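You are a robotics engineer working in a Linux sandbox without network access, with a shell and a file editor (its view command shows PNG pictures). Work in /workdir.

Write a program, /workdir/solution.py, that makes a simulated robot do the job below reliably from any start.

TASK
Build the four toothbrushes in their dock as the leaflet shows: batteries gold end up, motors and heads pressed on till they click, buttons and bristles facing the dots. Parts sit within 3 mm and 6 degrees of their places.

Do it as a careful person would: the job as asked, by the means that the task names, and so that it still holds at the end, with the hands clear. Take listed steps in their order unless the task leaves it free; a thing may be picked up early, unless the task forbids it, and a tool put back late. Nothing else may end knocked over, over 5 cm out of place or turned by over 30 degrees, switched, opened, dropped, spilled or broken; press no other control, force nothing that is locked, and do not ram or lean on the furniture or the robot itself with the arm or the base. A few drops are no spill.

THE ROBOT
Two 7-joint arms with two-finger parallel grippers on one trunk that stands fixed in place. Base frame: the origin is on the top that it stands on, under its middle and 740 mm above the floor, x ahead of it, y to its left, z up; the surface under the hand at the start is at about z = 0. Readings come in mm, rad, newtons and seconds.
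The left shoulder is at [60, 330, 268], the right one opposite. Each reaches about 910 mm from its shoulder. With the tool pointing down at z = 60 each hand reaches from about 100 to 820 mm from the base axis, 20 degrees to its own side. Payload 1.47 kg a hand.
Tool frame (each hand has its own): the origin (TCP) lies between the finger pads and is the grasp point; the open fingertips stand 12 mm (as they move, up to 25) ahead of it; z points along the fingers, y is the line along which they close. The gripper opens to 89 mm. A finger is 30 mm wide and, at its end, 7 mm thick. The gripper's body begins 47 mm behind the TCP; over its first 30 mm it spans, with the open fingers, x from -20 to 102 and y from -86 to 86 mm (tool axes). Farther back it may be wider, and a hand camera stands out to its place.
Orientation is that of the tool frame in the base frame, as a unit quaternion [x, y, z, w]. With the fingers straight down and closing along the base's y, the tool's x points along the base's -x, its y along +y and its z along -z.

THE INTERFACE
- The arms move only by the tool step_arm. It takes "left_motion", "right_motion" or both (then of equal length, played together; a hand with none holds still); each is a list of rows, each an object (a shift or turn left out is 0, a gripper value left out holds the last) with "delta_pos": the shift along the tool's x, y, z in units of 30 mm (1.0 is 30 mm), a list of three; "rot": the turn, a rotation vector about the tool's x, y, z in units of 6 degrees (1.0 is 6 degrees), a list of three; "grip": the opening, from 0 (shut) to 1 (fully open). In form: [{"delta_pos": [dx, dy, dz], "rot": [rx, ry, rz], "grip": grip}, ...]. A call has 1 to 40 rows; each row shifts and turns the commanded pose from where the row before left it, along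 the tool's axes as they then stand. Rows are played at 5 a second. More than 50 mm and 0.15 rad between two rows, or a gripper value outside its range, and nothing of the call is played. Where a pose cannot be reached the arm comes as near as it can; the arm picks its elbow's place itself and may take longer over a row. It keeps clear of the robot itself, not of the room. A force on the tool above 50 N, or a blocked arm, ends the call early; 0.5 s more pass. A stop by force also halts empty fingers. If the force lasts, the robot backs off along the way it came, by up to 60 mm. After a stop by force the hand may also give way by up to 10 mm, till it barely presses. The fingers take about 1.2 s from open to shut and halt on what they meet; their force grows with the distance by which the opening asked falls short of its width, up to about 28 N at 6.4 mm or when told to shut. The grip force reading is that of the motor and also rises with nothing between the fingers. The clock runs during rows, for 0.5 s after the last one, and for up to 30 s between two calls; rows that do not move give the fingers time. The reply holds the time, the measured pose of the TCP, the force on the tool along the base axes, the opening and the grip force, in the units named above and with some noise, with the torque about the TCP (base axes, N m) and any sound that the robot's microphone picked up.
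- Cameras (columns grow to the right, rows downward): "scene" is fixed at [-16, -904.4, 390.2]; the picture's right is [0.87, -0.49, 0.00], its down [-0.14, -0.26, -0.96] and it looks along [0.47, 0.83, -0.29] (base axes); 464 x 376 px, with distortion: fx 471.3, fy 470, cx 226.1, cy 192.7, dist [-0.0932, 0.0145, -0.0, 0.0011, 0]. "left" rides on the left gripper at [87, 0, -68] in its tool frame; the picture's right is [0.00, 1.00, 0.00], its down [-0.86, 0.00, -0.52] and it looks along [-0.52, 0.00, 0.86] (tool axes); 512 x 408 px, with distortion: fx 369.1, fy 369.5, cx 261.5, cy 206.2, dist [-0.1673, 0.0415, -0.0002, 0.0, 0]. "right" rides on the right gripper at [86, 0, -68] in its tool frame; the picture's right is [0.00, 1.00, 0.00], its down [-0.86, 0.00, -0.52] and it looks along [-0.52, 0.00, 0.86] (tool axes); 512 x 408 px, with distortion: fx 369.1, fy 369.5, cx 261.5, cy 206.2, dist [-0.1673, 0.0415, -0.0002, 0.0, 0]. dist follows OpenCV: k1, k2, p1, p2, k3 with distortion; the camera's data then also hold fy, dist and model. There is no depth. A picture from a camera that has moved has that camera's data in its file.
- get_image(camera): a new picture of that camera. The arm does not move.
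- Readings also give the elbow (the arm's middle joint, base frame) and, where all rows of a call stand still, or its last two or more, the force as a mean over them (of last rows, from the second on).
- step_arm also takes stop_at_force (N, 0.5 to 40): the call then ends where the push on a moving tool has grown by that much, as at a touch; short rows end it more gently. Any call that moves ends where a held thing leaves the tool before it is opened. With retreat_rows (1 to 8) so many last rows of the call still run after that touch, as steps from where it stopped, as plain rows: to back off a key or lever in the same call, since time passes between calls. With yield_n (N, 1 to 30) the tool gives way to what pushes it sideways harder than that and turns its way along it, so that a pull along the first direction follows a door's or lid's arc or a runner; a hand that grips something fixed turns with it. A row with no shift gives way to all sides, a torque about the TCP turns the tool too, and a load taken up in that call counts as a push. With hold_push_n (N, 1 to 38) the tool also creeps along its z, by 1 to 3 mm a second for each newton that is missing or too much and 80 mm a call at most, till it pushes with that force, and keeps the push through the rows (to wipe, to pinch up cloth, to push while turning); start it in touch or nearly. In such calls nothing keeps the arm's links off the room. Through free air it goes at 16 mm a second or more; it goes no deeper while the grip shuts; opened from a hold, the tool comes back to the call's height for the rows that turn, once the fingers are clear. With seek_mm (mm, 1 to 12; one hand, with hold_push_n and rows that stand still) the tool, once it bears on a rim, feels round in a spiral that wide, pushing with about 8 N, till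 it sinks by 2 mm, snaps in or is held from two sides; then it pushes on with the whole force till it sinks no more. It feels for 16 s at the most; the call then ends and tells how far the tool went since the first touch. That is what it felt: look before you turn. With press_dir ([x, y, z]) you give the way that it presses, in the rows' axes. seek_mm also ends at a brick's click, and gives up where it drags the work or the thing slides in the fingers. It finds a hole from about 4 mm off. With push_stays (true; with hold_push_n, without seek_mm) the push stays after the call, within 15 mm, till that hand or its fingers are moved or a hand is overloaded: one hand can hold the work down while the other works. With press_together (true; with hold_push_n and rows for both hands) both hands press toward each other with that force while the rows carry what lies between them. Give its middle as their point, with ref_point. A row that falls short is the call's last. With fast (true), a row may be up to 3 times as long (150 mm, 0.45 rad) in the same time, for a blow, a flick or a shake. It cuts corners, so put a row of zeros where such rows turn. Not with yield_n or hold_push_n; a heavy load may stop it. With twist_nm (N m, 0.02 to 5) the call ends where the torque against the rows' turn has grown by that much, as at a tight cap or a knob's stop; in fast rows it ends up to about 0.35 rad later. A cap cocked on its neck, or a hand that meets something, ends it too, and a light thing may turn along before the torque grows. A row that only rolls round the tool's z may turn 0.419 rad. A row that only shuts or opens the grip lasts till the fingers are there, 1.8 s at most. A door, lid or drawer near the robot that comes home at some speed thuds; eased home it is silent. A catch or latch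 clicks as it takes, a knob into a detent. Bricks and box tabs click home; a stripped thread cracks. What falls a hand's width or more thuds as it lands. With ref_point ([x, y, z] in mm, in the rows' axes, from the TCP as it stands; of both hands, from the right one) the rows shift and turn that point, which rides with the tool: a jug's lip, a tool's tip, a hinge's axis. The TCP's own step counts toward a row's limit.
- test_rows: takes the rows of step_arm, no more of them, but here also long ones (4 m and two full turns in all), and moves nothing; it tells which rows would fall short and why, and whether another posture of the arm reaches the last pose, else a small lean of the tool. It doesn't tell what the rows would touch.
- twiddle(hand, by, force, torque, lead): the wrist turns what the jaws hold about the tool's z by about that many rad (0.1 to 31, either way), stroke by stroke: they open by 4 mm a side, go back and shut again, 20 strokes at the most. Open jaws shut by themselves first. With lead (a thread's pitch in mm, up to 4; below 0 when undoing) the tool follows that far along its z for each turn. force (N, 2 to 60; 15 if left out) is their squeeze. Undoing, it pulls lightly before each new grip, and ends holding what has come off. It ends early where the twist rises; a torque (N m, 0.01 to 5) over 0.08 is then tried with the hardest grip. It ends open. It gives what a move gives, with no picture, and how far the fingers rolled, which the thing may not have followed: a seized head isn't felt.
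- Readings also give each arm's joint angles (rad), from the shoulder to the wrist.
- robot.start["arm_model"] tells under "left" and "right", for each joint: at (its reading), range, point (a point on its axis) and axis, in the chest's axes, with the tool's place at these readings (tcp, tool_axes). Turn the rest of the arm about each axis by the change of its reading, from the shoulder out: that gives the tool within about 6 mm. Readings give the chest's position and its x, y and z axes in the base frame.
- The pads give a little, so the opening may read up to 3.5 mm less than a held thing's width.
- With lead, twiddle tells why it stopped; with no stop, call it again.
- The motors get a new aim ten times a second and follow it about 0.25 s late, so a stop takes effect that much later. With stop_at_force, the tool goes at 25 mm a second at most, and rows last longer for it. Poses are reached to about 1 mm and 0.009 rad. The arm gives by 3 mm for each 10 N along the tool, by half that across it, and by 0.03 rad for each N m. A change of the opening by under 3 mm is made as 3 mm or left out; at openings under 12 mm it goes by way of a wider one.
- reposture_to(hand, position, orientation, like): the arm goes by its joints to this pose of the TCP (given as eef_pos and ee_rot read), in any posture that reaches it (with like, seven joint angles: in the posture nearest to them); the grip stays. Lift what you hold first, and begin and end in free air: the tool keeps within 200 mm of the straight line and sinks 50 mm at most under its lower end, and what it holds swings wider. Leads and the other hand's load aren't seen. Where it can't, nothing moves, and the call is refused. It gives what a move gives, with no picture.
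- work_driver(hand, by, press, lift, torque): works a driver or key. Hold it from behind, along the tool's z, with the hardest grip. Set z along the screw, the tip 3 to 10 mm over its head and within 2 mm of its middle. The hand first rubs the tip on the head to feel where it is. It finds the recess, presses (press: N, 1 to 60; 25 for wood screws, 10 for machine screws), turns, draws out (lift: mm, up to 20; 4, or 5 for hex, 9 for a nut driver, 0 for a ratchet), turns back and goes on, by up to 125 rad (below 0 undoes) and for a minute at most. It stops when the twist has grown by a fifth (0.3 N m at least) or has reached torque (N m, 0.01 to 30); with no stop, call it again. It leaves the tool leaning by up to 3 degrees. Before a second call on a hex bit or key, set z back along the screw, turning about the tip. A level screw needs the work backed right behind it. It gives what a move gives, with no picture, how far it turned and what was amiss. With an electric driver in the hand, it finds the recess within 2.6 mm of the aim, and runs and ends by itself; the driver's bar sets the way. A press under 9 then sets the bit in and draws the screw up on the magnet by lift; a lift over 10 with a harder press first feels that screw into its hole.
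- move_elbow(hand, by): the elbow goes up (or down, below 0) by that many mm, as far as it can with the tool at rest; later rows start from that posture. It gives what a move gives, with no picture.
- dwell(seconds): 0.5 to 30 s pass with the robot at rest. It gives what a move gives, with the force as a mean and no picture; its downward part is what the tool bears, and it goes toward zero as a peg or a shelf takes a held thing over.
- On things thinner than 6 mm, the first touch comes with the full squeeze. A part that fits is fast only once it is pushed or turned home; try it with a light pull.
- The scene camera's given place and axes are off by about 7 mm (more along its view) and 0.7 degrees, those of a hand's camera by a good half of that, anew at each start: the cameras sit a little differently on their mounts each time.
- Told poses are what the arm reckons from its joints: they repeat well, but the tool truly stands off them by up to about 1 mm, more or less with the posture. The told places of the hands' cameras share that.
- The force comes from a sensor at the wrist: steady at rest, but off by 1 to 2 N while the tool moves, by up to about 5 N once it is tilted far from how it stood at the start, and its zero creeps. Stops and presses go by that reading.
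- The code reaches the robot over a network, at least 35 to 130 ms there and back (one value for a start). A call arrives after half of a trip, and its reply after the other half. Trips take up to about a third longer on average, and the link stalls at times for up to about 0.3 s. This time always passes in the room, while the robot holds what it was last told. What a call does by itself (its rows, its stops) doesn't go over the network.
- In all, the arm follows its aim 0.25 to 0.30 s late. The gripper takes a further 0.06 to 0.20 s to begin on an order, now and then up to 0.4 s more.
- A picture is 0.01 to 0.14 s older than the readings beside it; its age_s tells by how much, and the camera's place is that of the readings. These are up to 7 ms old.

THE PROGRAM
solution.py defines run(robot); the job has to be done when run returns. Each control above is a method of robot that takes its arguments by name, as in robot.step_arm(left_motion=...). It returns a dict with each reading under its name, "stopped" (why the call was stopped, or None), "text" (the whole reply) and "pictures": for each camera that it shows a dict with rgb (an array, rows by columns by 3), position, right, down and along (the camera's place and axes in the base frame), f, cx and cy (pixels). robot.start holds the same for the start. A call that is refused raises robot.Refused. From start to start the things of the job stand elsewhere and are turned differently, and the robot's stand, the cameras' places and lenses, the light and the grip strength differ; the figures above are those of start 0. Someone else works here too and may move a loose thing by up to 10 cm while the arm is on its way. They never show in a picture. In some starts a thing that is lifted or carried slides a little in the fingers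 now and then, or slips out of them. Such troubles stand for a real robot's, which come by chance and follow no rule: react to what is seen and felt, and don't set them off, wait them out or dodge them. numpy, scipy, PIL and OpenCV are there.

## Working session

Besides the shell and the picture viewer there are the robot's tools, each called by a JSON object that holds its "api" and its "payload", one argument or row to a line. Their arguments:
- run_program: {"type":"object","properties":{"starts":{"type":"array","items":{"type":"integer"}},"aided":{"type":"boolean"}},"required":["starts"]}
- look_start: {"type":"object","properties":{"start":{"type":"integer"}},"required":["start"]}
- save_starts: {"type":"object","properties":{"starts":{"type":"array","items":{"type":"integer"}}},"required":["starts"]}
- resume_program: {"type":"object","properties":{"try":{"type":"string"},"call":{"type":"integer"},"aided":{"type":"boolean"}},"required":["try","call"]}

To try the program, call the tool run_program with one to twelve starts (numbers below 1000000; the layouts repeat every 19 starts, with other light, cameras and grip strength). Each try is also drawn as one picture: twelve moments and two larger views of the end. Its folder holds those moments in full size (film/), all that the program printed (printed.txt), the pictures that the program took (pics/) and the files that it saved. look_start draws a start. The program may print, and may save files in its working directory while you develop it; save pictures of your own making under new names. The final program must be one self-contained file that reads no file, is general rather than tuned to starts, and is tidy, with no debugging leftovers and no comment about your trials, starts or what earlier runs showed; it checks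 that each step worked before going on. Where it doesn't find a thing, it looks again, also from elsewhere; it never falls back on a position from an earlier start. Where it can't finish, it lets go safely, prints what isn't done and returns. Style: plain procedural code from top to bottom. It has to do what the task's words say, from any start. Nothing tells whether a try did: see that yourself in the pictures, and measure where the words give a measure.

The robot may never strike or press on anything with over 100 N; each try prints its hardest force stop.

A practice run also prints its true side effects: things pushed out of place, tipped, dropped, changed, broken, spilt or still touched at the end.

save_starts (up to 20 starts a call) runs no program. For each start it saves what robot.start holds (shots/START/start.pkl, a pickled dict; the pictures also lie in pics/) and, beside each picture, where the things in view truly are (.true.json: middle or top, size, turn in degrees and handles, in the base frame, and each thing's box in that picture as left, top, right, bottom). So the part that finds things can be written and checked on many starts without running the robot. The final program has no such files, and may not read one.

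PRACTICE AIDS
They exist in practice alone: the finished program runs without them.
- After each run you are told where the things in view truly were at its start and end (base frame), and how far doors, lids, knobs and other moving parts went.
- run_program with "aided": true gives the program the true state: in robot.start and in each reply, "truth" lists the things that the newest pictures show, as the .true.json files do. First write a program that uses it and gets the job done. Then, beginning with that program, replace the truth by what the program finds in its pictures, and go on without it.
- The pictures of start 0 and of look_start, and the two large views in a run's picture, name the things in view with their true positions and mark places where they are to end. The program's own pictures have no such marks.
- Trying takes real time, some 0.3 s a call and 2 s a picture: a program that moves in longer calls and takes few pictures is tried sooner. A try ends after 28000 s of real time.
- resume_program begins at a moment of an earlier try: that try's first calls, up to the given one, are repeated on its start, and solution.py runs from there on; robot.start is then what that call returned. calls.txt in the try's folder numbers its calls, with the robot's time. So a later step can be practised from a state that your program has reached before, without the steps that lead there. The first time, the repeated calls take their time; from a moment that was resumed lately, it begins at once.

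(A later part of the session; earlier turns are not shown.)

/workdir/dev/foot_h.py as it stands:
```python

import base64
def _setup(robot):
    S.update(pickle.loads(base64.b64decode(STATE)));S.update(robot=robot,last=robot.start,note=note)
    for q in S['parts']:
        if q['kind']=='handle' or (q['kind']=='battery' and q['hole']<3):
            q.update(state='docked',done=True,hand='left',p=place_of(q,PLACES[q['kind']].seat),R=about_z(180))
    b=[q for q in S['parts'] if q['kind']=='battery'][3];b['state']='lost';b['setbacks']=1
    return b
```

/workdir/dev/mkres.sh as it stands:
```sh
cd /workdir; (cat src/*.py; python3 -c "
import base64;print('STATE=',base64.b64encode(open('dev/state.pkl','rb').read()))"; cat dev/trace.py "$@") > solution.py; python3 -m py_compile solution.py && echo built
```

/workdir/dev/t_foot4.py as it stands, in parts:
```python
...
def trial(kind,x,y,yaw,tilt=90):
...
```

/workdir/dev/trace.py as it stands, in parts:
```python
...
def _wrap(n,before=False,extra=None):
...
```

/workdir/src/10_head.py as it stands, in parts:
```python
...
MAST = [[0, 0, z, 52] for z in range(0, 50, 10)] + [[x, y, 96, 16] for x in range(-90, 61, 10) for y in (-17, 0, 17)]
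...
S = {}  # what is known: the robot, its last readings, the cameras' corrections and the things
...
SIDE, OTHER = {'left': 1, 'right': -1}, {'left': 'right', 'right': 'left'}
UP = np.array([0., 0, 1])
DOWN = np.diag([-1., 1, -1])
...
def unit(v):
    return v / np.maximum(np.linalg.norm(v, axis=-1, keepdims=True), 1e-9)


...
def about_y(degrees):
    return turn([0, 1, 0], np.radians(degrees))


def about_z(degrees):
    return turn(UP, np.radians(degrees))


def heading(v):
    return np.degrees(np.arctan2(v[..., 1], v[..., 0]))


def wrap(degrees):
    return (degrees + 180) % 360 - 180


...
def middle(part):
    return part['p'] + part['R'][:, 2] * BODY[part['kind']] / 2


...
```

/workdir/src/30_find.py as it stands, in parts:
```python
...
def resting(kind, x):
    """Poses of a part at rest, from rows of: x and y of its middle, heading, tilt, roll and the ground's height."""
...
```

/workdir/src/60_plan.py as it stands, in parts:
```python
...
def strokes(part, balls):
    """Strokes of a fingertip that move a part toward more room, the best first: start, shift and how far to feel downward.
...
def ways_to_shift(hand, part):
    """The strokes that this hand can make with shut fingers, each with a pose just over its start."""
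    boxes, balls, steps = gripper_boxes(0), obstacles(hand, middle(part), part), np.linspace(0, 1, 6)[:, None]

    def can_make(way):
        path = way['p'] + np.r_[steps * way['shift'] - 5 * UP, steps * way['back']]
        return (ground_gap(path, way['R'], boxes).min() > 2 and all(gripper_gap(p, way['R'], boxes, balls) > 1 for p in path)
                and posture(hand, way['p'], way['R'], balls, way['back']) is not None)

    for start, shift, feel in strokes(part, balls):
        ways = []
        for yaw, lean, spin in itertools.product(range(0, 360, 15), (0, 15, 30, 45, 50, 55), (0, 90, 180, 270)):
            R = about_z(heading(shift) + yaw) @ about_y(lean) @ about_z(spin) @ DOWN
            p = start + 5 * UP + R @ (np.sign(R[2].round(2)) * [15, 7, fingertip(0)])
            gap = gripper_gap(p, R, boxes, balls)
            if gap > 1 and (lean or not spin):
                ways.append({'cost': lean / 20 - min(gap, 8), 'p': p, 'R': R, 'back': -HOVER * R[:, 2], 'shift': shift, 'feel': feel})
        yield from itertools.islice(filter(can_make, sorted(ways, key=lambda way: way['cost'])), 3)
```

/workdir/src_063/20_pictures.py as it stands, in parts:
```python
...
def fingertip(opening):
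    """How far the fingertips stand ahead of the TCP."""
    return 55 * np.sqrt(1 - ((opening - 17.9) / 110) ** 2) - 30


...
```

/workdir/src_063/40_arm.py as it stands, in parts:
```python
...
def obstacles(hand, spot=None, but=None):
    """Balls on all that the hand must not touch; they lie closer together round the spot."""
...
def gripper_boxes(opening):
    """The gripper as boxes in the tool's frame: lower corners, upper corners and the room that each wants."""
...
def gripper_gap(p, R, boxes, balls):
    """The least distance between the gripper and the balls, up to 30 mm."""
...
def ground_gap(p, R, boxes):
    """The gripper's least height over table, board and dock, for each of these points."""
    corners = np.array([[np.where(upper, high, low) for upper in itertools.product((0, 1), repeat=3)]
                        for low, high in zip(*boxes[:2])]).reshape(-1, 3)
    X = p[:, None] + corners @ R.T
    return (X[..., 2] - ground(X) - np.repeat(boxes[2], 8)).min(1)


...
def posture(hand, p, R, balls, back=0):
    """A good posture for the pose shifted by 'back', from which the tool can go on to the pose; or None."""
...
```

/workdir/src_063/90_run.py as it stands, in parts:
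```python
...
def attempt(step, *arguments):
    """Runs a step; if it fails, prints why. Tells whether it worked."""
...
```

```bash
cd /workdir && export OMP_NUM_THREADS=1 OPENBLAS_NUM_THREADS=1 && cat > dev/t_foot7.py <<'E'
import sys
sys.argv=['','src'];__name__='x';exec(open('dev/t_foot4.py').read())
b=[q for q in S['parts'] if q['kind']=='battery'][3]
p,R=resting('battery',np.array([[49.4,21.3,-52.8,90,0,0.]]));b.update(p=p[0],R=R[0],state='loose')
balls=obstacles('left',middle(b),b);boxes=gripper_boxes(0);steps=np.linspace(0,1,6)[:,None]
foot=np.array(MAST[:5],float);rest=np.array(MAST[5:],float)
for start,shift,feel in strokes(b,balls):
    W=[]
    for yaw,lean,spin in itertools.product(range(0,360,15),(0,15,30,45,50,55),(0,90,180,270)):
        R=about_z(heading(shift)+yaw)@about_y(lean)@about_z(spin)@DOWN
        p=start+5*UP+R@(np.sign(R[2].round(2))*[15,7,fingertip(0)])
        W.append((gripper_gap(p,R,boxes,balls),ground_gap(p[None]-5*UP,R,boxes)[0],round(wrap(heading(shift)+yaw)),lean,spin,gripper_gap(p,R,boxes,foot),gripper_gap(p,R,boxes,rest)))
    W=[w for w in W if w[1]>2]
    print(start,shift,np.array(sorted(W,reverse=True)[:2]).round(1).tolist())
E
python3 dev/t_foot7.py
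```

```text
[49.4 21.3 14. ] [42.4 42.4  0. ] [[-8.7, 9.1, 30.0, 55.0, 270.0, -6.6, -8.7], [-8.7, 9.1, 30.0, 55.0, 90.0, -6.6, -8.7]]
[49.4 21.3 14. ] [55.4 23.   0. ] [[-7.9, 9.1, 38.0, 55.0, 270.0, -7.9, -7.6], [-7.9, 9.1, 38.0, 55.0, 90.0, -7.9, -7.6]]
[49.4 21.3 14. ] [23.  55.4  0. ] [[-7.9, 9.1, 38.0, 55.0, 270.0, -7.9, -7.6], [-7.9, 9.1, 38.0, 55.0, 90.0, -7.9, -7.6]]
[49.4 21.3 14. ] [ 0. 60.  0.] [[-8.7, 9.1, 30.0, 55.0, 270.0, -6.6, -8.7], [-8.7, 9.1, 30.0, 55.0, 90.0, -6.6, -8.7]]
[49.4 21.3 14. ] [60.  0.  0.] [[-8.7, 9.1, 30.0, 55.0, 270.0, -6.6, -8.7], [-8.7, 9.1, 30.0, 55.0, 90.0, -6.6, -8.7]]
[49.4 21.3 14. ] [-23.   55.4   0. ] [[-7.9, 9.1, 38.0, 55.0, 270.0, -7.9, -7.6], [-7.9, 9.1, 38.0, 55.0, 90.0, -7.9, -7.6]]
[49.4 21.3 14. ] [27.7 11.5  0. ] [[-7.9, 9.1, 38.0, 55.0, 270.0, -7.9, -7.6], [-7.9, 9.1, 38.0, 55.0, 90.0, -7.9, -7.6]]
[49.4 21.3 14. ] [21.2 21.2  0. ] [[-8.7, 9.1, 30.0, 55.0, 270.0, -6.6, -8.7], [-8.7, 9.1, 30.0, 55.0, 90.0, -6.6, -8.7]]
[49.4 21.3 14. ] [11.5 27.7  0. ] [[-7.9, 9.1, 38.0, 55.0, 270.0, -7.9, -7.6], [-7.9, 9.1, 38.0, 55.0, 90.0, -7.9, -7.6]]
[49.4 21.3 14. ] [ 42.4 -42.4   0. ] [[-8.7, 9.1, 30.0, 55.0, 270.0, -6.6, -8.7], [-8.7, 9.1, 30.0, 55.0, 90.0, -6.6, -8.7]]
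[49.4 21.3 14. ] [ 0. 30.  0.] [[-8.7, 9.1, 30.0, 55.0, 270.0, -6.6, -8.7], [-8.7, 9.1, 30.0, 55.0, 90.0, -6.6, -8.7]]
[49.4 21.3 14. ] [30.  0.  0.] [[-8.7, 9.1, 30.0, 55.0, 270.0, -6.6, -8.7], [-8.7, 9.1, 30.0, 55.0, 90.0, -6.6, -8.7]]
[25.2 57.7  3.5] [ 36.3 -47.8   0. ] [[1.9, 3.5, 67.0, 50.0, 270.0, 1.9, 26.0], [1.9, 3.5, 67.0, 50.0, 90.0, 1.9, 25.6]]
[27.1 58.5  3.5] [ 36.3 -47.8   0. ] [[3.4, 3.5, 67.0, 50.0, 90.0, 3.4, 26.7], [3.4, 3.5, 67.0, 50.0, 270.0, 3.4, 26.7]]
[ 78.7 -12.8   3.5] [-36.3  47.8  -0. ] [[13.8, 3.5, -68.0, 55.0, 0.0, 13.8, 16.1], [10.9, 3.5, -53.0, 55.0, 0.0, 10.9, 20.8]]
[ 80.7 -12.    3.5] [-36.3  47.8  -0. ] [[15.7, 3.5, -68.0, 55.0, 0.0, 15.7, 16.1], [12.8, 3.5, -53.0, 55.0, 0.0, 12.8, 21.3]]
[62.2  4.4 14. ] [ 42.4 -42.4   0. ] [[-0.2, 9.1, 0.0, 55.0, 270.0, 2.2, -0.2], [-0.2, 9.1, 0.0, 55.0, 90.0, 2.2, -0.2]]
[62.2  4.4 14. ] [-23.   55.4   0. ] [[-0.8, 9.1, -8.0, 55.0, 270.0, 1.1, -0.8], [-0.8, 9.1, -8.0, 55.0, 90.0, 1.1, -0.8]]
[62.2  4.4 14. ] [ 0. 60.  0.] [[-0.2, 9.1, 0.0, 55.0, 270.0, 2.2, -0.2], [-0.2, 9.1, 0.0, 55.0, 90.0, 2.2, -0.2]]
[62.2  4.4 14. ] [ 0. 30.  0.] [[-0.2, 9.1, 0.0, 55.0, 270.0, 2.2, -0.2], [-0.2, 9.1, 0.0, 55.0, 90.0, 2.2, -0.2]]
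[62.2  4.4 14. ] [60.  0.  0.] [[-0.2, 9.1, 0.0, 55.0, 270.0, 2.2, -0.2], [-0.2, 9.1, 0.0, 55.0, 90.0, 2.2, -0.2]]
[62.2  4.4 14. ] [30.  0.  0.] [[-0.2, 9.1, 0.0, 55.0, 270.0, 2.2, -0.2], [-0.2, 9.1, 0.0, 55.0, 90.0, 2.2, -0.2]]
[62.2  4.4 14. ] [23.  55.4  0. ] [[-0.8, 9.1, -8.0, 55.0, 270.0, 1.1, -0.8], [-0.8, 9.1, -8.0, 55.0, 90.0, 1.1, -0.8]]
[62.2  4.4 14. ] [11.5 27.7  0. ] [[-0.8, 9.1, -8.0, 55.0, 270.0, 1.1, -0.8], [-0.8, 9.1, -8.0, 55.0, 90.0, 1.1, -0.8]]
[62.2  4.4 14. ] [55.4 23.   0. ] [[-0.8, 9.1, -8.0, 55.0, 270.0, 1.1, -0.8], [-0.8, 9.1, -8.0, 55.0, 90.0, 1.1, -0.8]]
[62.2  4.4 14. ] [27.7 11.5  0. ] [[-0.8, 9.1, -8.0, 55.0, 270.0, 1.1, -0.8], [-0.8, 9.1, -8.0, 55.0, 90.0, 1.1, -0.8]]
[62.2  4.4 14. ] [42.4 42.4  0. ] [[-0.2, 9.1, 0.0, 55.0, 270.0, 2.2, -0.2], [-0.2, 9.1, 0.0, 55.0, 90.0, 2.2, -0.2]]
[62.2  4.4 14. ] [21.2 21.2  0. ] [[-0.2, 9.1, 0.0, 55.0, 270.0, 2.2, -0.2], [-0.2, 9.1, 0.0, 55.0, 90.0, 2.2, -0.2]]
```

```bash
cd /workdir && export OMP_NUM_THREADS=1 OPENBLAS_NUM_THREADS=1 && cat >> dev/t_foot7.py <<'E'
print('--- longest feasible part of each push')
for start,shift,feel in strokes(b,balls):
    if feel:continue
    W=[]
    for yaw,lean,spin in itertools.product(range(0,360,15),(0,15,30,45,50,55),(0,90,180,270)):
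        R=about_z(heading(shift)+yaw)@about_y(lean)@about_z(spin)@DOWN
        p=start+5*UP+R@(np.sign(R[2].round(2))*[15,7,fingertip(0)])
        if ground_gap(p[None]-5*UP,R,boxes)[0]<=2:continue
        L=0
        while L<60 and gripper_gap(p-5*UP+unit(shift)*L,R,boxes,balls)>1:L+=3
        if L:W.append((L,round(wrap(heading(shift)+yaw)),lean,spin,*[posture(h,p,R,obstacles(h,middle(b),b),-50*R[:,2]) is not None if L>25 else 0 for h in SIDE]))
    print(start,shift,np.array(sorted(W,reverse=True)[:8]).round(1).tolist())
E
python3 dev/t_foot7.py | sed -n '/---/,$p'
```

```text
--- longest feasible part of each push
[25.2 57.7  3.5] [ 36.3 -47.8   0. ] [[3, 67, 50, 270, 0, 0], [3, 67, 50, 90, 0, 0], [3, 67, 45, 270, 0, 0], [3, 67, 45, 90, 0, 0]]
[27.1 58.5  3.5] [ 36.3 -47.8   0. ] [[6, 67, 50, 270, 0, 0], [6, 67, 50, 90, 0, 0], [6, 67, 45, 270, 0, 0], [6, 67, 45, 90, 0, 0], [6, 52, 50, 270, 0, 0], [6, 52, 50, 90, 0, 0], [3, 52, 45, 270, 0, 0], [3, 52, 45, 90, 0, 0]]
[ 78.7 -12.8   3.5] [-36.3  47.8  -0. ] [[21, -53, 55, 0, 0, 0], [18, 52, 55, 0, 0, 0], [18, 7, 50, 270, 0, 0], [18, 7, 50, 90, 0, 0], [18, -68, 55, 0, 0, 0], [15, 37, 55, 0, 0, 0], [15, 22, 55, 0, 0, 0], [15, 22, 50, 270, 0, 0]]
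[ 80.7 -12.    3.5] [-36.3  47.8  -0. ] [[24, -53, 55, 0, 0, 0], [21, 52, 55, 0, 0, 0], [21, -8, 50, 270, 0, 0], [21, -8, 50, 90, 0, 0], [18, 37, 55, 0, 0, 0], [18, 22, 55, 0, 0, 0], [18, 7, 55, 0, 0, 0], [18, 7, 50, 270, 0, 0]]
```

```bash
cd /workdir && export OMP_NUM_THREADS=1 OPENBLAS_NUM_THREADS=1 && sed -i 's/(0, 15, 30, 45, 50, 55), (0, 90, 180, 270)/(0, 15, 30, 45, 50, 55, 60), (0, 90, 180, 270)/' src/60_plan.py && sed -i 's/(0,15,30,45,50,55)/(0,15,30,45,50,55,60)/' dev/t_foot7.py && python3 dev/t_foot7.py | grep "62.2" | head -4; cat > dev/t_foot6.py <<'E'
import sys
sys.argv=['','src'];__name__='x';exec(open('dev/t_foot4.py').read())
t=time.time();print(trial('battery',49.4,21.3,-52.8),time.time()-t)
for a,off in ((0,6),(30,-10),(60,10),(60,-10),(90,10)):
    c=52.5*about_z(a)[:,0]+off*about_z(a-90)[:,0]
    t=time.time();o=trial('battery',c[0],c[1],a-90);print(a,off,[[x[:3] for x in y] for y in o],round(time.time()-t),flush=True)
E
timeout 280 python3 dev/t_foot6.py
```

```text
[62.2  4.4 14. ] [ 42.4 -42.4   0. ] [[3.3, 2.7, 0.0, 60.0, 270.0, 3.3, 6.4], [3.3, 2.7, 0.0, 60.0, 90.0, 3.3, 6.4]]
[62.2  4.4 14. ] [-23.   55.4   0. ] [[3.3, 2.7, 8.0, 60.0, 270.0, 3.3, 4.9], [3.3, 2.7, 8.0, 60.0, 90.0, 3.3, 4.9]]
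[62.2  4.4 14. ] [ 0. 60.  0.] [[3.3, 2.7, 0.0, 60.0, 270.0, 3.3, 6.4], [3.3, 2.7, 0.0, 60.0, 90.0, 3.3, 6.4]]
[62.2  4.4 14. ] [ 0. 30.  0.] [[3.3, 2.7, 0.0, 60.0, 270.0, 3.3, 6.4], [3.3, 2.7, 0.0, 60.0, 90.0, 3.3, 6.4]]
[[], [], [('l', 'shift', [42.0, -42.0, 0.0], [79.0, 9.0, 37.0], [-0.84, -0.22, -0.5]), ('l', 'shift', [42.0, -42.0, 0.0], [79.0, 9.0, 37.0], [-0.84, -0.22, -0.5])], [('r', 'shift', [42.0, -42.0, 0.0], [79.0, 9.0, 37.0], [-0.84, -0.22, -0.5]), ('r', 'shift', [42.0, -42.0, 0.0], [79.0, 9.0, 37.0], [-0.84, -0.22, -0.5])]] 17.72755718231201
0 6 [[], [], [], []] 23
30 -10 [[], [], [], [('r', 'shift', [-11.0, 28.0, 0.0]), ('r', 'shift', [-11.0, 28.0, 0.0])]] 23
60 10 [[], [], [('l', 'shift', [60.0, 0.0, 0.0]), ('l', 'shift', [60.0, 0.0, 0.0])], [('r', 'shift', [60.0, 0.0, 0.0]), ('r', 'shift', [60.0, 0.0, 0.0])]] 19
60 -10 [[], [], [], []] 24
90 10 [[], [], [], [('r', 'shift', [55.0, 23.0, 0.0]), ('r', 'shift', [55.0, 23.0, 0.0])]] 21
```

```bash
cd /workdir && cat > dev/foot_r.py <<'E'

_wrap('shift_out',True)
def _run(robot):
    b=_setup(robot)
    while not b['done'] and b['setbacks']<8:
        if not attempt(install,b):
            b['setbacks']+=1
            any(attempt(recover,b) for _ in range(3))
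    print('done',b['done'],b['setbacks'])
E
bash dev/mkres.sh dev/foot_h.py dev/foot_r.py
```

```text
built
```

{"api": "resume_program", "payload": {
  "try": "063_start263",
  "call": 551,
  "aided": true
}}

```text
start 263: the program ran to its end; ended at 1629 s after 443 calls; force stops 0; side effects: none; picture: runs/066_start263/film.png
truly, at the start (base frame, mm): blue brush handle middle [326.0, 177.0, 51.0], turned 64.0 degrees; toothbrush battery middle [182.0, 203.0, 25.0], turned 157.0 degrees; yellow name ring middle [197.0, -308.0, 10.0], turned -76.0 degrees; pink brush handle middle [494.0, 103.0, 51.0], turned -154.0 degrees; toothbrush battery middle [225.0, 241.0, 37.0], turned -67.0 degrees; green name ring middle [264.0, -388.0, 17.0], turned -112.0 degrees; orange brush handle middle [509.0, 411.0, 51.0], turned -175.0 degrees; toothbrush battery middle [274.0, 219.0, 37.0], turned -150.0 degrees; teal brush handle middle [381.0, 365.0, 51.0], turned 71.0 degrees; toothbrush battery middle [317.0, 396.0, 37.0], turned -90.0 degrees; red name ring middle [245.0, -196.0, 17.0], turned -126.0 degrees; blue brush motor middle [534.0, -236.0, 12.0], turned -4.0 degrees; blue brush head middle [360.0, -294.0, 50.0], turned -90.0 degrees; pink brush motor middle [453.0, -304.0, 25.0], turned -112.0 degrees; pink brush head middle [360.0, -170.0, 50.0], turned -90.0 degrees; orange brush motor middle [466.0, -94.0, 25.0], turned 29.0 degrees
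truly, at the end (base frame, mm): blue brush handle middle [330.0, 110.0, 59.0], turned 65.0 degrees; toothbrush battery middle [330.0, 50.0, 87.0], turned 66.0 degrees; yellow name ring middle [197.0, -308.0, 10.0], turned -76.0 degrees; pink brush handle middle [330.0, 50.0, 59.0], turned -153.0 degrees; toothbrush battery middle [329.0, -9.0, 87.0], turned -49.0 degrees; green name ring middle [264.0, -388.0, 17.0], turned -112.0 degrees; orange brush handle middle [330.0, -10.0, 59.0], turned -176.0 degrees; toothbrush battery middle [31.0, 70.0, 7.0], turned 35.0 degrees; purple name ring middle [85.0, -139.0, 5.0], turned 114.0 degrees; teal brush handle middle [331.0, -70.0, 59.0], turned 71.0 degrees; red name ring middle [245.0, -196.0, 17.0], turned -126.0 degrees; blue brush motor middle [534.0, -236.0, 12.0], turned -4.0 degrees; blue brush head middle [360.0, -294.0, 50.0], turned -90.0 degrees; pink brush motor middle [450.0, -303.0, 24.0], turned 161.0 degrees; pink brush head middle [360.0, -170.0, 50.0], turned -90.0 degrees; orange brush motor middle [465.0, -92.0, 24.0], turned 117.0 degrees
Setback: there is no way to grip the gold battery
Setback: there is no way to grip the gold battery
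Setback: there is no way to grip the gold battery
Setback: there is no way to grip the gold battery
Setback: there is no way to grip the gold battery
Setback: there is no way to grip the gold battery
Setback: there is no way to grip the gold battery
done False 8
```

```bash
cd /workdir && r=$(ls -d runs/* | tail -1); echo $r; cut -c1-210 $r/log.txt | head -120
```

```text
runs/066_start263
[0|0] > install gold battery
[0|0]  > inspect gold battery
[0|0]   > survey
[44|12]    > check_dock right
[48|13]     fit_dock (view) -> True 
[48|13]    find_parts (view,view,view,view) (blue motor,yellow ring,blue head,pink motor) -> None mo:45 ri:45 he:36 mo:54 ri:58 he:30 mo:63 ri:65 he:28 ba:38 mo:47 ri:68 he:29
[75|17]   refine gold battery (view,view,view,view) -> None score 0.47 mid [50.1 21.8  7.1] tilt 91 head -53 T[-1.6  0.8 -0.1] tilt 90 yaw 37.0
[78|17]   TROUBLE pick there is no way to grip the gold battery
[78|17]  TROUBLE install there is no way to grip the gold battery
[78|17] > recover gold battery
[78|17] > install gold battery
[78|17]  > inspect gold battery
[103|21]   refine gold battery (view,view,view,view) -> None score 0.46 mid [50.  21.7  7. ] tilt 91 head -53 T[-1.4  0.9 -0. ] tilt 90 yaw 37.0
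[106|21]   TROUBLE pick there is no way to grip the gold battery
[106|21]  TROUBLE install there is no way to grip the gold battery
[106|21] > recover gold battery
[106|21] > install gold battery
[106|21]  > make_room gold battery
[106|21]   > shift_out gold battery
[116|21]      stop [79.3, 9.4, 30.4] [-0.1, -0.6, 0.0]  []
[120|21]  > inspect gold battery
[147|25]   refine gold battery (view,view,view,view) -> None score 0.46 mid [51.6 19.6  7.4] tilt 91 head -54 T[-2.   1.  -0.4] tilt 90 yaw 36.0
[150|25]   TROUBLE pick there is no way to grip the gold battery
[150|25]  TROUBLE install there is no way to grip the gold battery
[150|25] > recover gold battery
[150|25] > install gold battery
[150|25]  > make_room gold battery
[150|25]   > shift_out gold battery
[164|25]      stop [81.3, 6.5, 30.7] [-0.4, -0.5, 0.4]  []
[168|25]  > inspect gold battery
[199|29]   refine gold battery (view,view,view,view) -> None score 0.45 mid [54.9 15.3  7.2] tilt 91 head -55 T[-1.4  1.4 -0.2] tilt 90 yaw 35.0
[202|29]   TROUBLE pick there is no way to grip the gold battery
[202|29]  TROUBLE install there is no way to grip the gold battery
[202|29] > recover gold battery
[202|29] > install gold battery
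[202|29]  > make_room gold battery
[202|29]   > shift_out gold battery
[215|29]      stop [83.3, 0.1, 32.1] [0.2, -0.7, 0.2]  []
[219|29]  > inspect gold battery
[258|33]   refine gold battery (view,view,view,view) -> None score 0.34 mid [57.  13.5  7.2] tilt 91 head -56 T[-1.5  1.1 -0.2] tilt 90 yaw 34.0
[261|33]   TROUBLE pick there is no way to grip the gold battery
[261|33]  TROUBLE install there is no way to grip the gold battery
[261|33] > recover gold battery
[261|33] > install gold battery
[261|33]  > make_room gold battery
[261|33]   > shift_out gold battery
[275|33]      stop [84.7, 2.5, 30.6] [0.0, -0.6, 0.2]  []
[279|33]  > inspect gold battery
[362|41]   refine gold battery (view,view,view,view) -> None score 0.53 mid [31.8 65.1  6.6] tilt 91 head -56 T[-1.2  1.6  0.4] tilt 90 yaw 35.0
[371|41]   TROUBLE pick there is no way to grip the gold battery
[371|41]  TROUBLE install there is no way to grip the gold battery
[371|41] > recover gold battery
[371|41] > install gold battery
[371|41]  > make_room gold battery
[371|41]   > shift_out gold battery
[387|41]      stop [45.9, 76.0, 30.3] [0.5, -1.1, 0.9]  []
[391|41]  > inspect gold battery
[434|45]   refine gold battery (view,view,view,view) -> None score 0.51 mid [31.7 69.1  6.5] tilt 91 head -56 T[-1.1  1.5  0.5] tilt 90 yaw 35.0
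[443|45]   TROUBLE pick there is no way to grip the gold battery
[443|45]  TROUBLE install there is no way to grip the gold battery
[443|45] > recover gold battery
[443|45] END real 406 cpu 97 sim 1629
```

```bash
cd /workdir; ls; wc -l src/*.py; diff -ru src_063 src | head -300
```

```text
__pycache__
dev
final_043.py
final_044.py
final_051.py
final_063.py
mk.sh
mont.py
pics
runs
shots
solution.py
src
src_024
src_034
src_036
src_039
src_042
src_044
src_051
src_062pre
src_063
start0
v
  187 src/10_head.py
  214 src/20_pictures.py
  424 src/30_find.py
  337 src/40_arm.py
  156 src/50_look.py
  245 src/60_plan.py
  319 src/70_steps.py
   47 src/90_run.py
 1929 total
diff -ru src_063/10_head.py src/10_head.py
--- src_063/10_head.py	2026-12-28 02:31:47.616153870 +0000
+++ src/10_head.py	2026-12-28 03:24:48.313316390 +0000
@@ -62,11 +62,11 @@
 # The battery cups, ring pegs and head pegs, in the frame of the board's top.
 FIXTURES = [Band(0, height, radius, shift=(x, side * y)) for y in (190, 252, 314, 376)
             for x, side, radius, height in ((-45, 1, 12.7, 12), (-85, -1, 5, 9), (0, -1, 2, 16))]
-# The robot's own body: the flanges of the two posts that the arms stand on, the foot of the mast between them,
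-# and balls (x, y, z, radius) for the mast and for the room round the posts that the robot keeps its hands out of.
+# The robot's own body: the flanges of the two posts that the arms stand on, the foot of the mast between them, and balls
+# (x, y, z, radius) for the mast with its bracket and for the room round the posts that the robot keeps its hands out of.
 FLANGES = [Band(0, 14, 62.5, shift=(60, y)) for y in (-330, 330)]
-FOOT = [Band(0, 110, 55), Band(0, 110, 40, shift=(45, 0))]
-MAST = [[*band.shift, z, band.radius] for band in FOOT for z in range(0, band.high, 15)]
+FOOT = Band(0, 45, 47)
+MAST = [[0, 0, z, 52] for z in range(0, 50, 10)] + [[x, y, 96, 16] for x in range(-90, 61, 10) for y in (-17, 0, 17)]
 MAST += [[-70, 0, 95, 45]] + [[(100 - z) / 4, 0, z, 40] for z in range(100, 820, 30)]
 POSTS = [[60, y, z, 48] if z < 100 else [66, y, z, 62] for y in (-330, 330) for z in range(0, 280, 15)]
 POSTS += [[72 + (69 - radius) * np.cos(angle), y + (69 - radius) * np.sin(angle), z, radius] for y in (-330, 330)
@@ -147,8 +147,9 @@
 
 
 def off_post(p):
-    """The level way to this point from the nearer of the two posts that the arms stand on."""
-    return (p - [60, np.copysign(330, p[1]), 0]) * [1, 1, 0]
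+    """The level way to this point from the mast, if it is close to that, or else from the nearer arm's post."""
+    post = [0, 0, 0] if np.linalg.norm(p[:2]) < 122 else [60, np.copysign(330, p[1]), 0]
+    return (p - post) * [1, 1, 0]
 
 
 def middle(part):
diff -ru src_063/30_find.py src/30_find.py
--- src_063/30_find.py	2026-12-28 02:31:47.616002480 +0000
+++ src/30_find.py	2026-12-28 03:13:44.893604666 +0000
@@ -81,7 +81,7 @@
 def may_hold_part(X):
     """False for points inside the robot, the leaflet or the towel."""
     ok = np.ones(X.shape[:-1], bool)
-    for band in FLANGES + FOOT:
+    for band in FLANGES + [FOOT]:
         ok &= np.linalg.norm(X[..., :2] - band.shift, axis=-1) > band.radius
     local = (X - S['leaflet'][0]) @ S['leaflet'][1]
     ok &= (local[..., 0] < LEAFLET_LEAN * local[..., 2]) | (np.abs(local[..., 1]) > LEAFLET_WIDTH / 2)
diff -ru src_063/50_look.py src/50_look.py
--- src_063/50_look.py	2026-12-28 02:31:47.616112490 +0000
+++ src/50_look.py	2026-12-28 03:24:48.314269811 +0000
@@ -32,10 +32,10 @@
     return views
 
 
-def survey_views(hand):
-    """Pictures of this hand's half of the table, from slightly other places each time."""
+def survey_views(hand, rear):
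+    """Pictures of this hand's half of the table, from slightly other places each time; half of them aim so far to the rear."""
     views = []
-    for y, eye_x, target_x in ((80, -30, -120), (80, 20, 150), (260, 20, 150), (260, -30, -120), (440, -30, -120), (440, 20, 150)):
+    for y, eye_x, target_x in ((80, -30, -rear), (80, 20, 150), (260, 20, 150), (260, -30, -rear), (440, -30, -rear), (440, 20, 150)):
         station = S['board'][0] + [-32, SIDE[hand] * y, 0] + RANDOM.uniform(-25, 25, 3) * [1, 1, 0]
         yaw = SIDE[hand] * np.clip((SIDE[hand] * station[1] - 180) * 0.12, 0, 45)
         views.append(look_from(hand, station + [eye_x, 0, 400], station + [target_x, 0, 0], yaw))
@@ -82,7 +82,7 @@
                 break
         else:
             raise Trouble(f'the {hand} camera does not show the dock well enough')
-        wide = survey_views(hand)
+        wide = survey_views(hand, 120)
         balance(hand, close + wide)
         views += close + wide
     S['board'] = (S['dock'][0] + S['dock'][1] @ [32, 0, BOARD_TOP - DOCK_TOP], S['dock'][1])
@@ -96,7 +96,7 @@
 
 def survey():
     """Looks over the whole table again for all parts that are not yet in the dock."""
-    views = survey_views('left') + survey_views('right')
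+    views = survey_views('left', 165) + survey_views('right', 165)
     check_dock('right')
     S['cloths'] = find_cloths(views)
     find_parts(views, [part for part in S['parts'] if part['state'] != 'docked'])
diff -ru src_063/60_plan.py src/60_plan.py
--- src_063/60_plan.py	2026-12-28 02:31:47.616206260 +0000
+++ src/60_plan.py	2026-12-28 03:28:53.822014032 +0000
@@ -200,10 +200,11 @@
 def strokes(part, balls):
     """Strokes of a fingertip that move a part toward more room, the best first: start, shift and how far to feel downward.
 
-    They drag the part by its top or, if it lies, push it lengthwise from behind an end."""
+    They drag the part by its top or, if it lies, push it lengthwise from behind an end or drag it by its outer end."""
     spot, axis = middle(part), part['R'][:, 2]
     body = surface(part['p'], part['R'], SHAPES[part['kind']])
-    top = np.r_[spot[:2], body[np.linalg.norm((body - spot)[:, :2], axis=1) < 11, 2].max()]
+    top, outer_end = (np.r_[X[:2], body[np.linalg.norm((body - X)[:, :2], axis=1) < 11, 2].max()]
+                      for X in (spot, spot + np.copysign(BODY[part['kind']] / 2 - 3, axis @ off_post(spot)) * axis))
     higher = balls[(balls[:, 2] > top[2]) & (balls[:, 2] < 200)]
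 
     def room(shift):
@@ -213,15 +214,15 @@
         path = np.linspace(0, shift, 6)[1:]
         return np.isin(ground(spot) - ground(spot + path), (0, BOARD_TOP)).all() and min(map(room, path)) > min(room(0), 2) - 1
 
-    shifts = [shift for length in (18, 30, 60) for shift in length * circle(16) if is_free(shift)]
-    found = [(top + 6 * unit(shift) * (part['kind'] == 'ring' and abs(axis[2]) > 0.9), shift, 6)
-             for shift in sorted(shifts, key=room, reverse=True)[:12]]
+    shifts = sorted((shift for length in (18, 30, 60) for shift in length * circle(16) if is_free(shift)), key=room, reverse=True)
+    found = [(top + 6 * unit(shift) * (part['kind'] == 'ring' and abs(axis[2]) > 0.9), shift, 6) for shift in shifts[:12]]
     for way, share in itertools.product(unit(axis * [1, 1, 0]) * [[1], [-1]], (0.4, 0.7)):
         if abs(axis[2]) < 0.3 and is_free(45 * way):
             radius = SHAPES[part['kind']][0].radius
             start = spot + (((body - spot) @ way).min() - 20) * way + share * radius * unit(off_post(spot)) - radius / 2 * UP
             found.append((start, 60 * way, 0))
-    return found
+    lengthwise = sorted(shifts[:12], key=lambda shift: -abs(unit(shift) @ axis))
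+    return found + [(outer_end, shift, 6) for shift in lengthwise if abs(axis[2]) < 0.3]
 
 
 def ways_to_shift(hand, part):
@@ -235,7 +236,7 @@
 
     for start, shift, feel in strokes(part, balls):
         ways = []
-        for yaw, lean, spin in itertools.product(range(0, 360, 15), (0, 15, 30, 45, 50, 55), (0, 90, 180, 270)):
+        for yaw, lean, spin in itertools.product(range(0, 360, 15), (0, 15, 30, 45, 50, 55, 60), (0, 90, 180, 270)):
             R = about_z(heading(shift) + yaw) @ about_y(lean) @ about_z(spin) @ DOWN
             p = start + 5 * UP + R @ (np.sign(R[2].round(2)) * [15, 7, fingertip(0)])
             gap = gripper_gap(p, R, boxes, balls)
```

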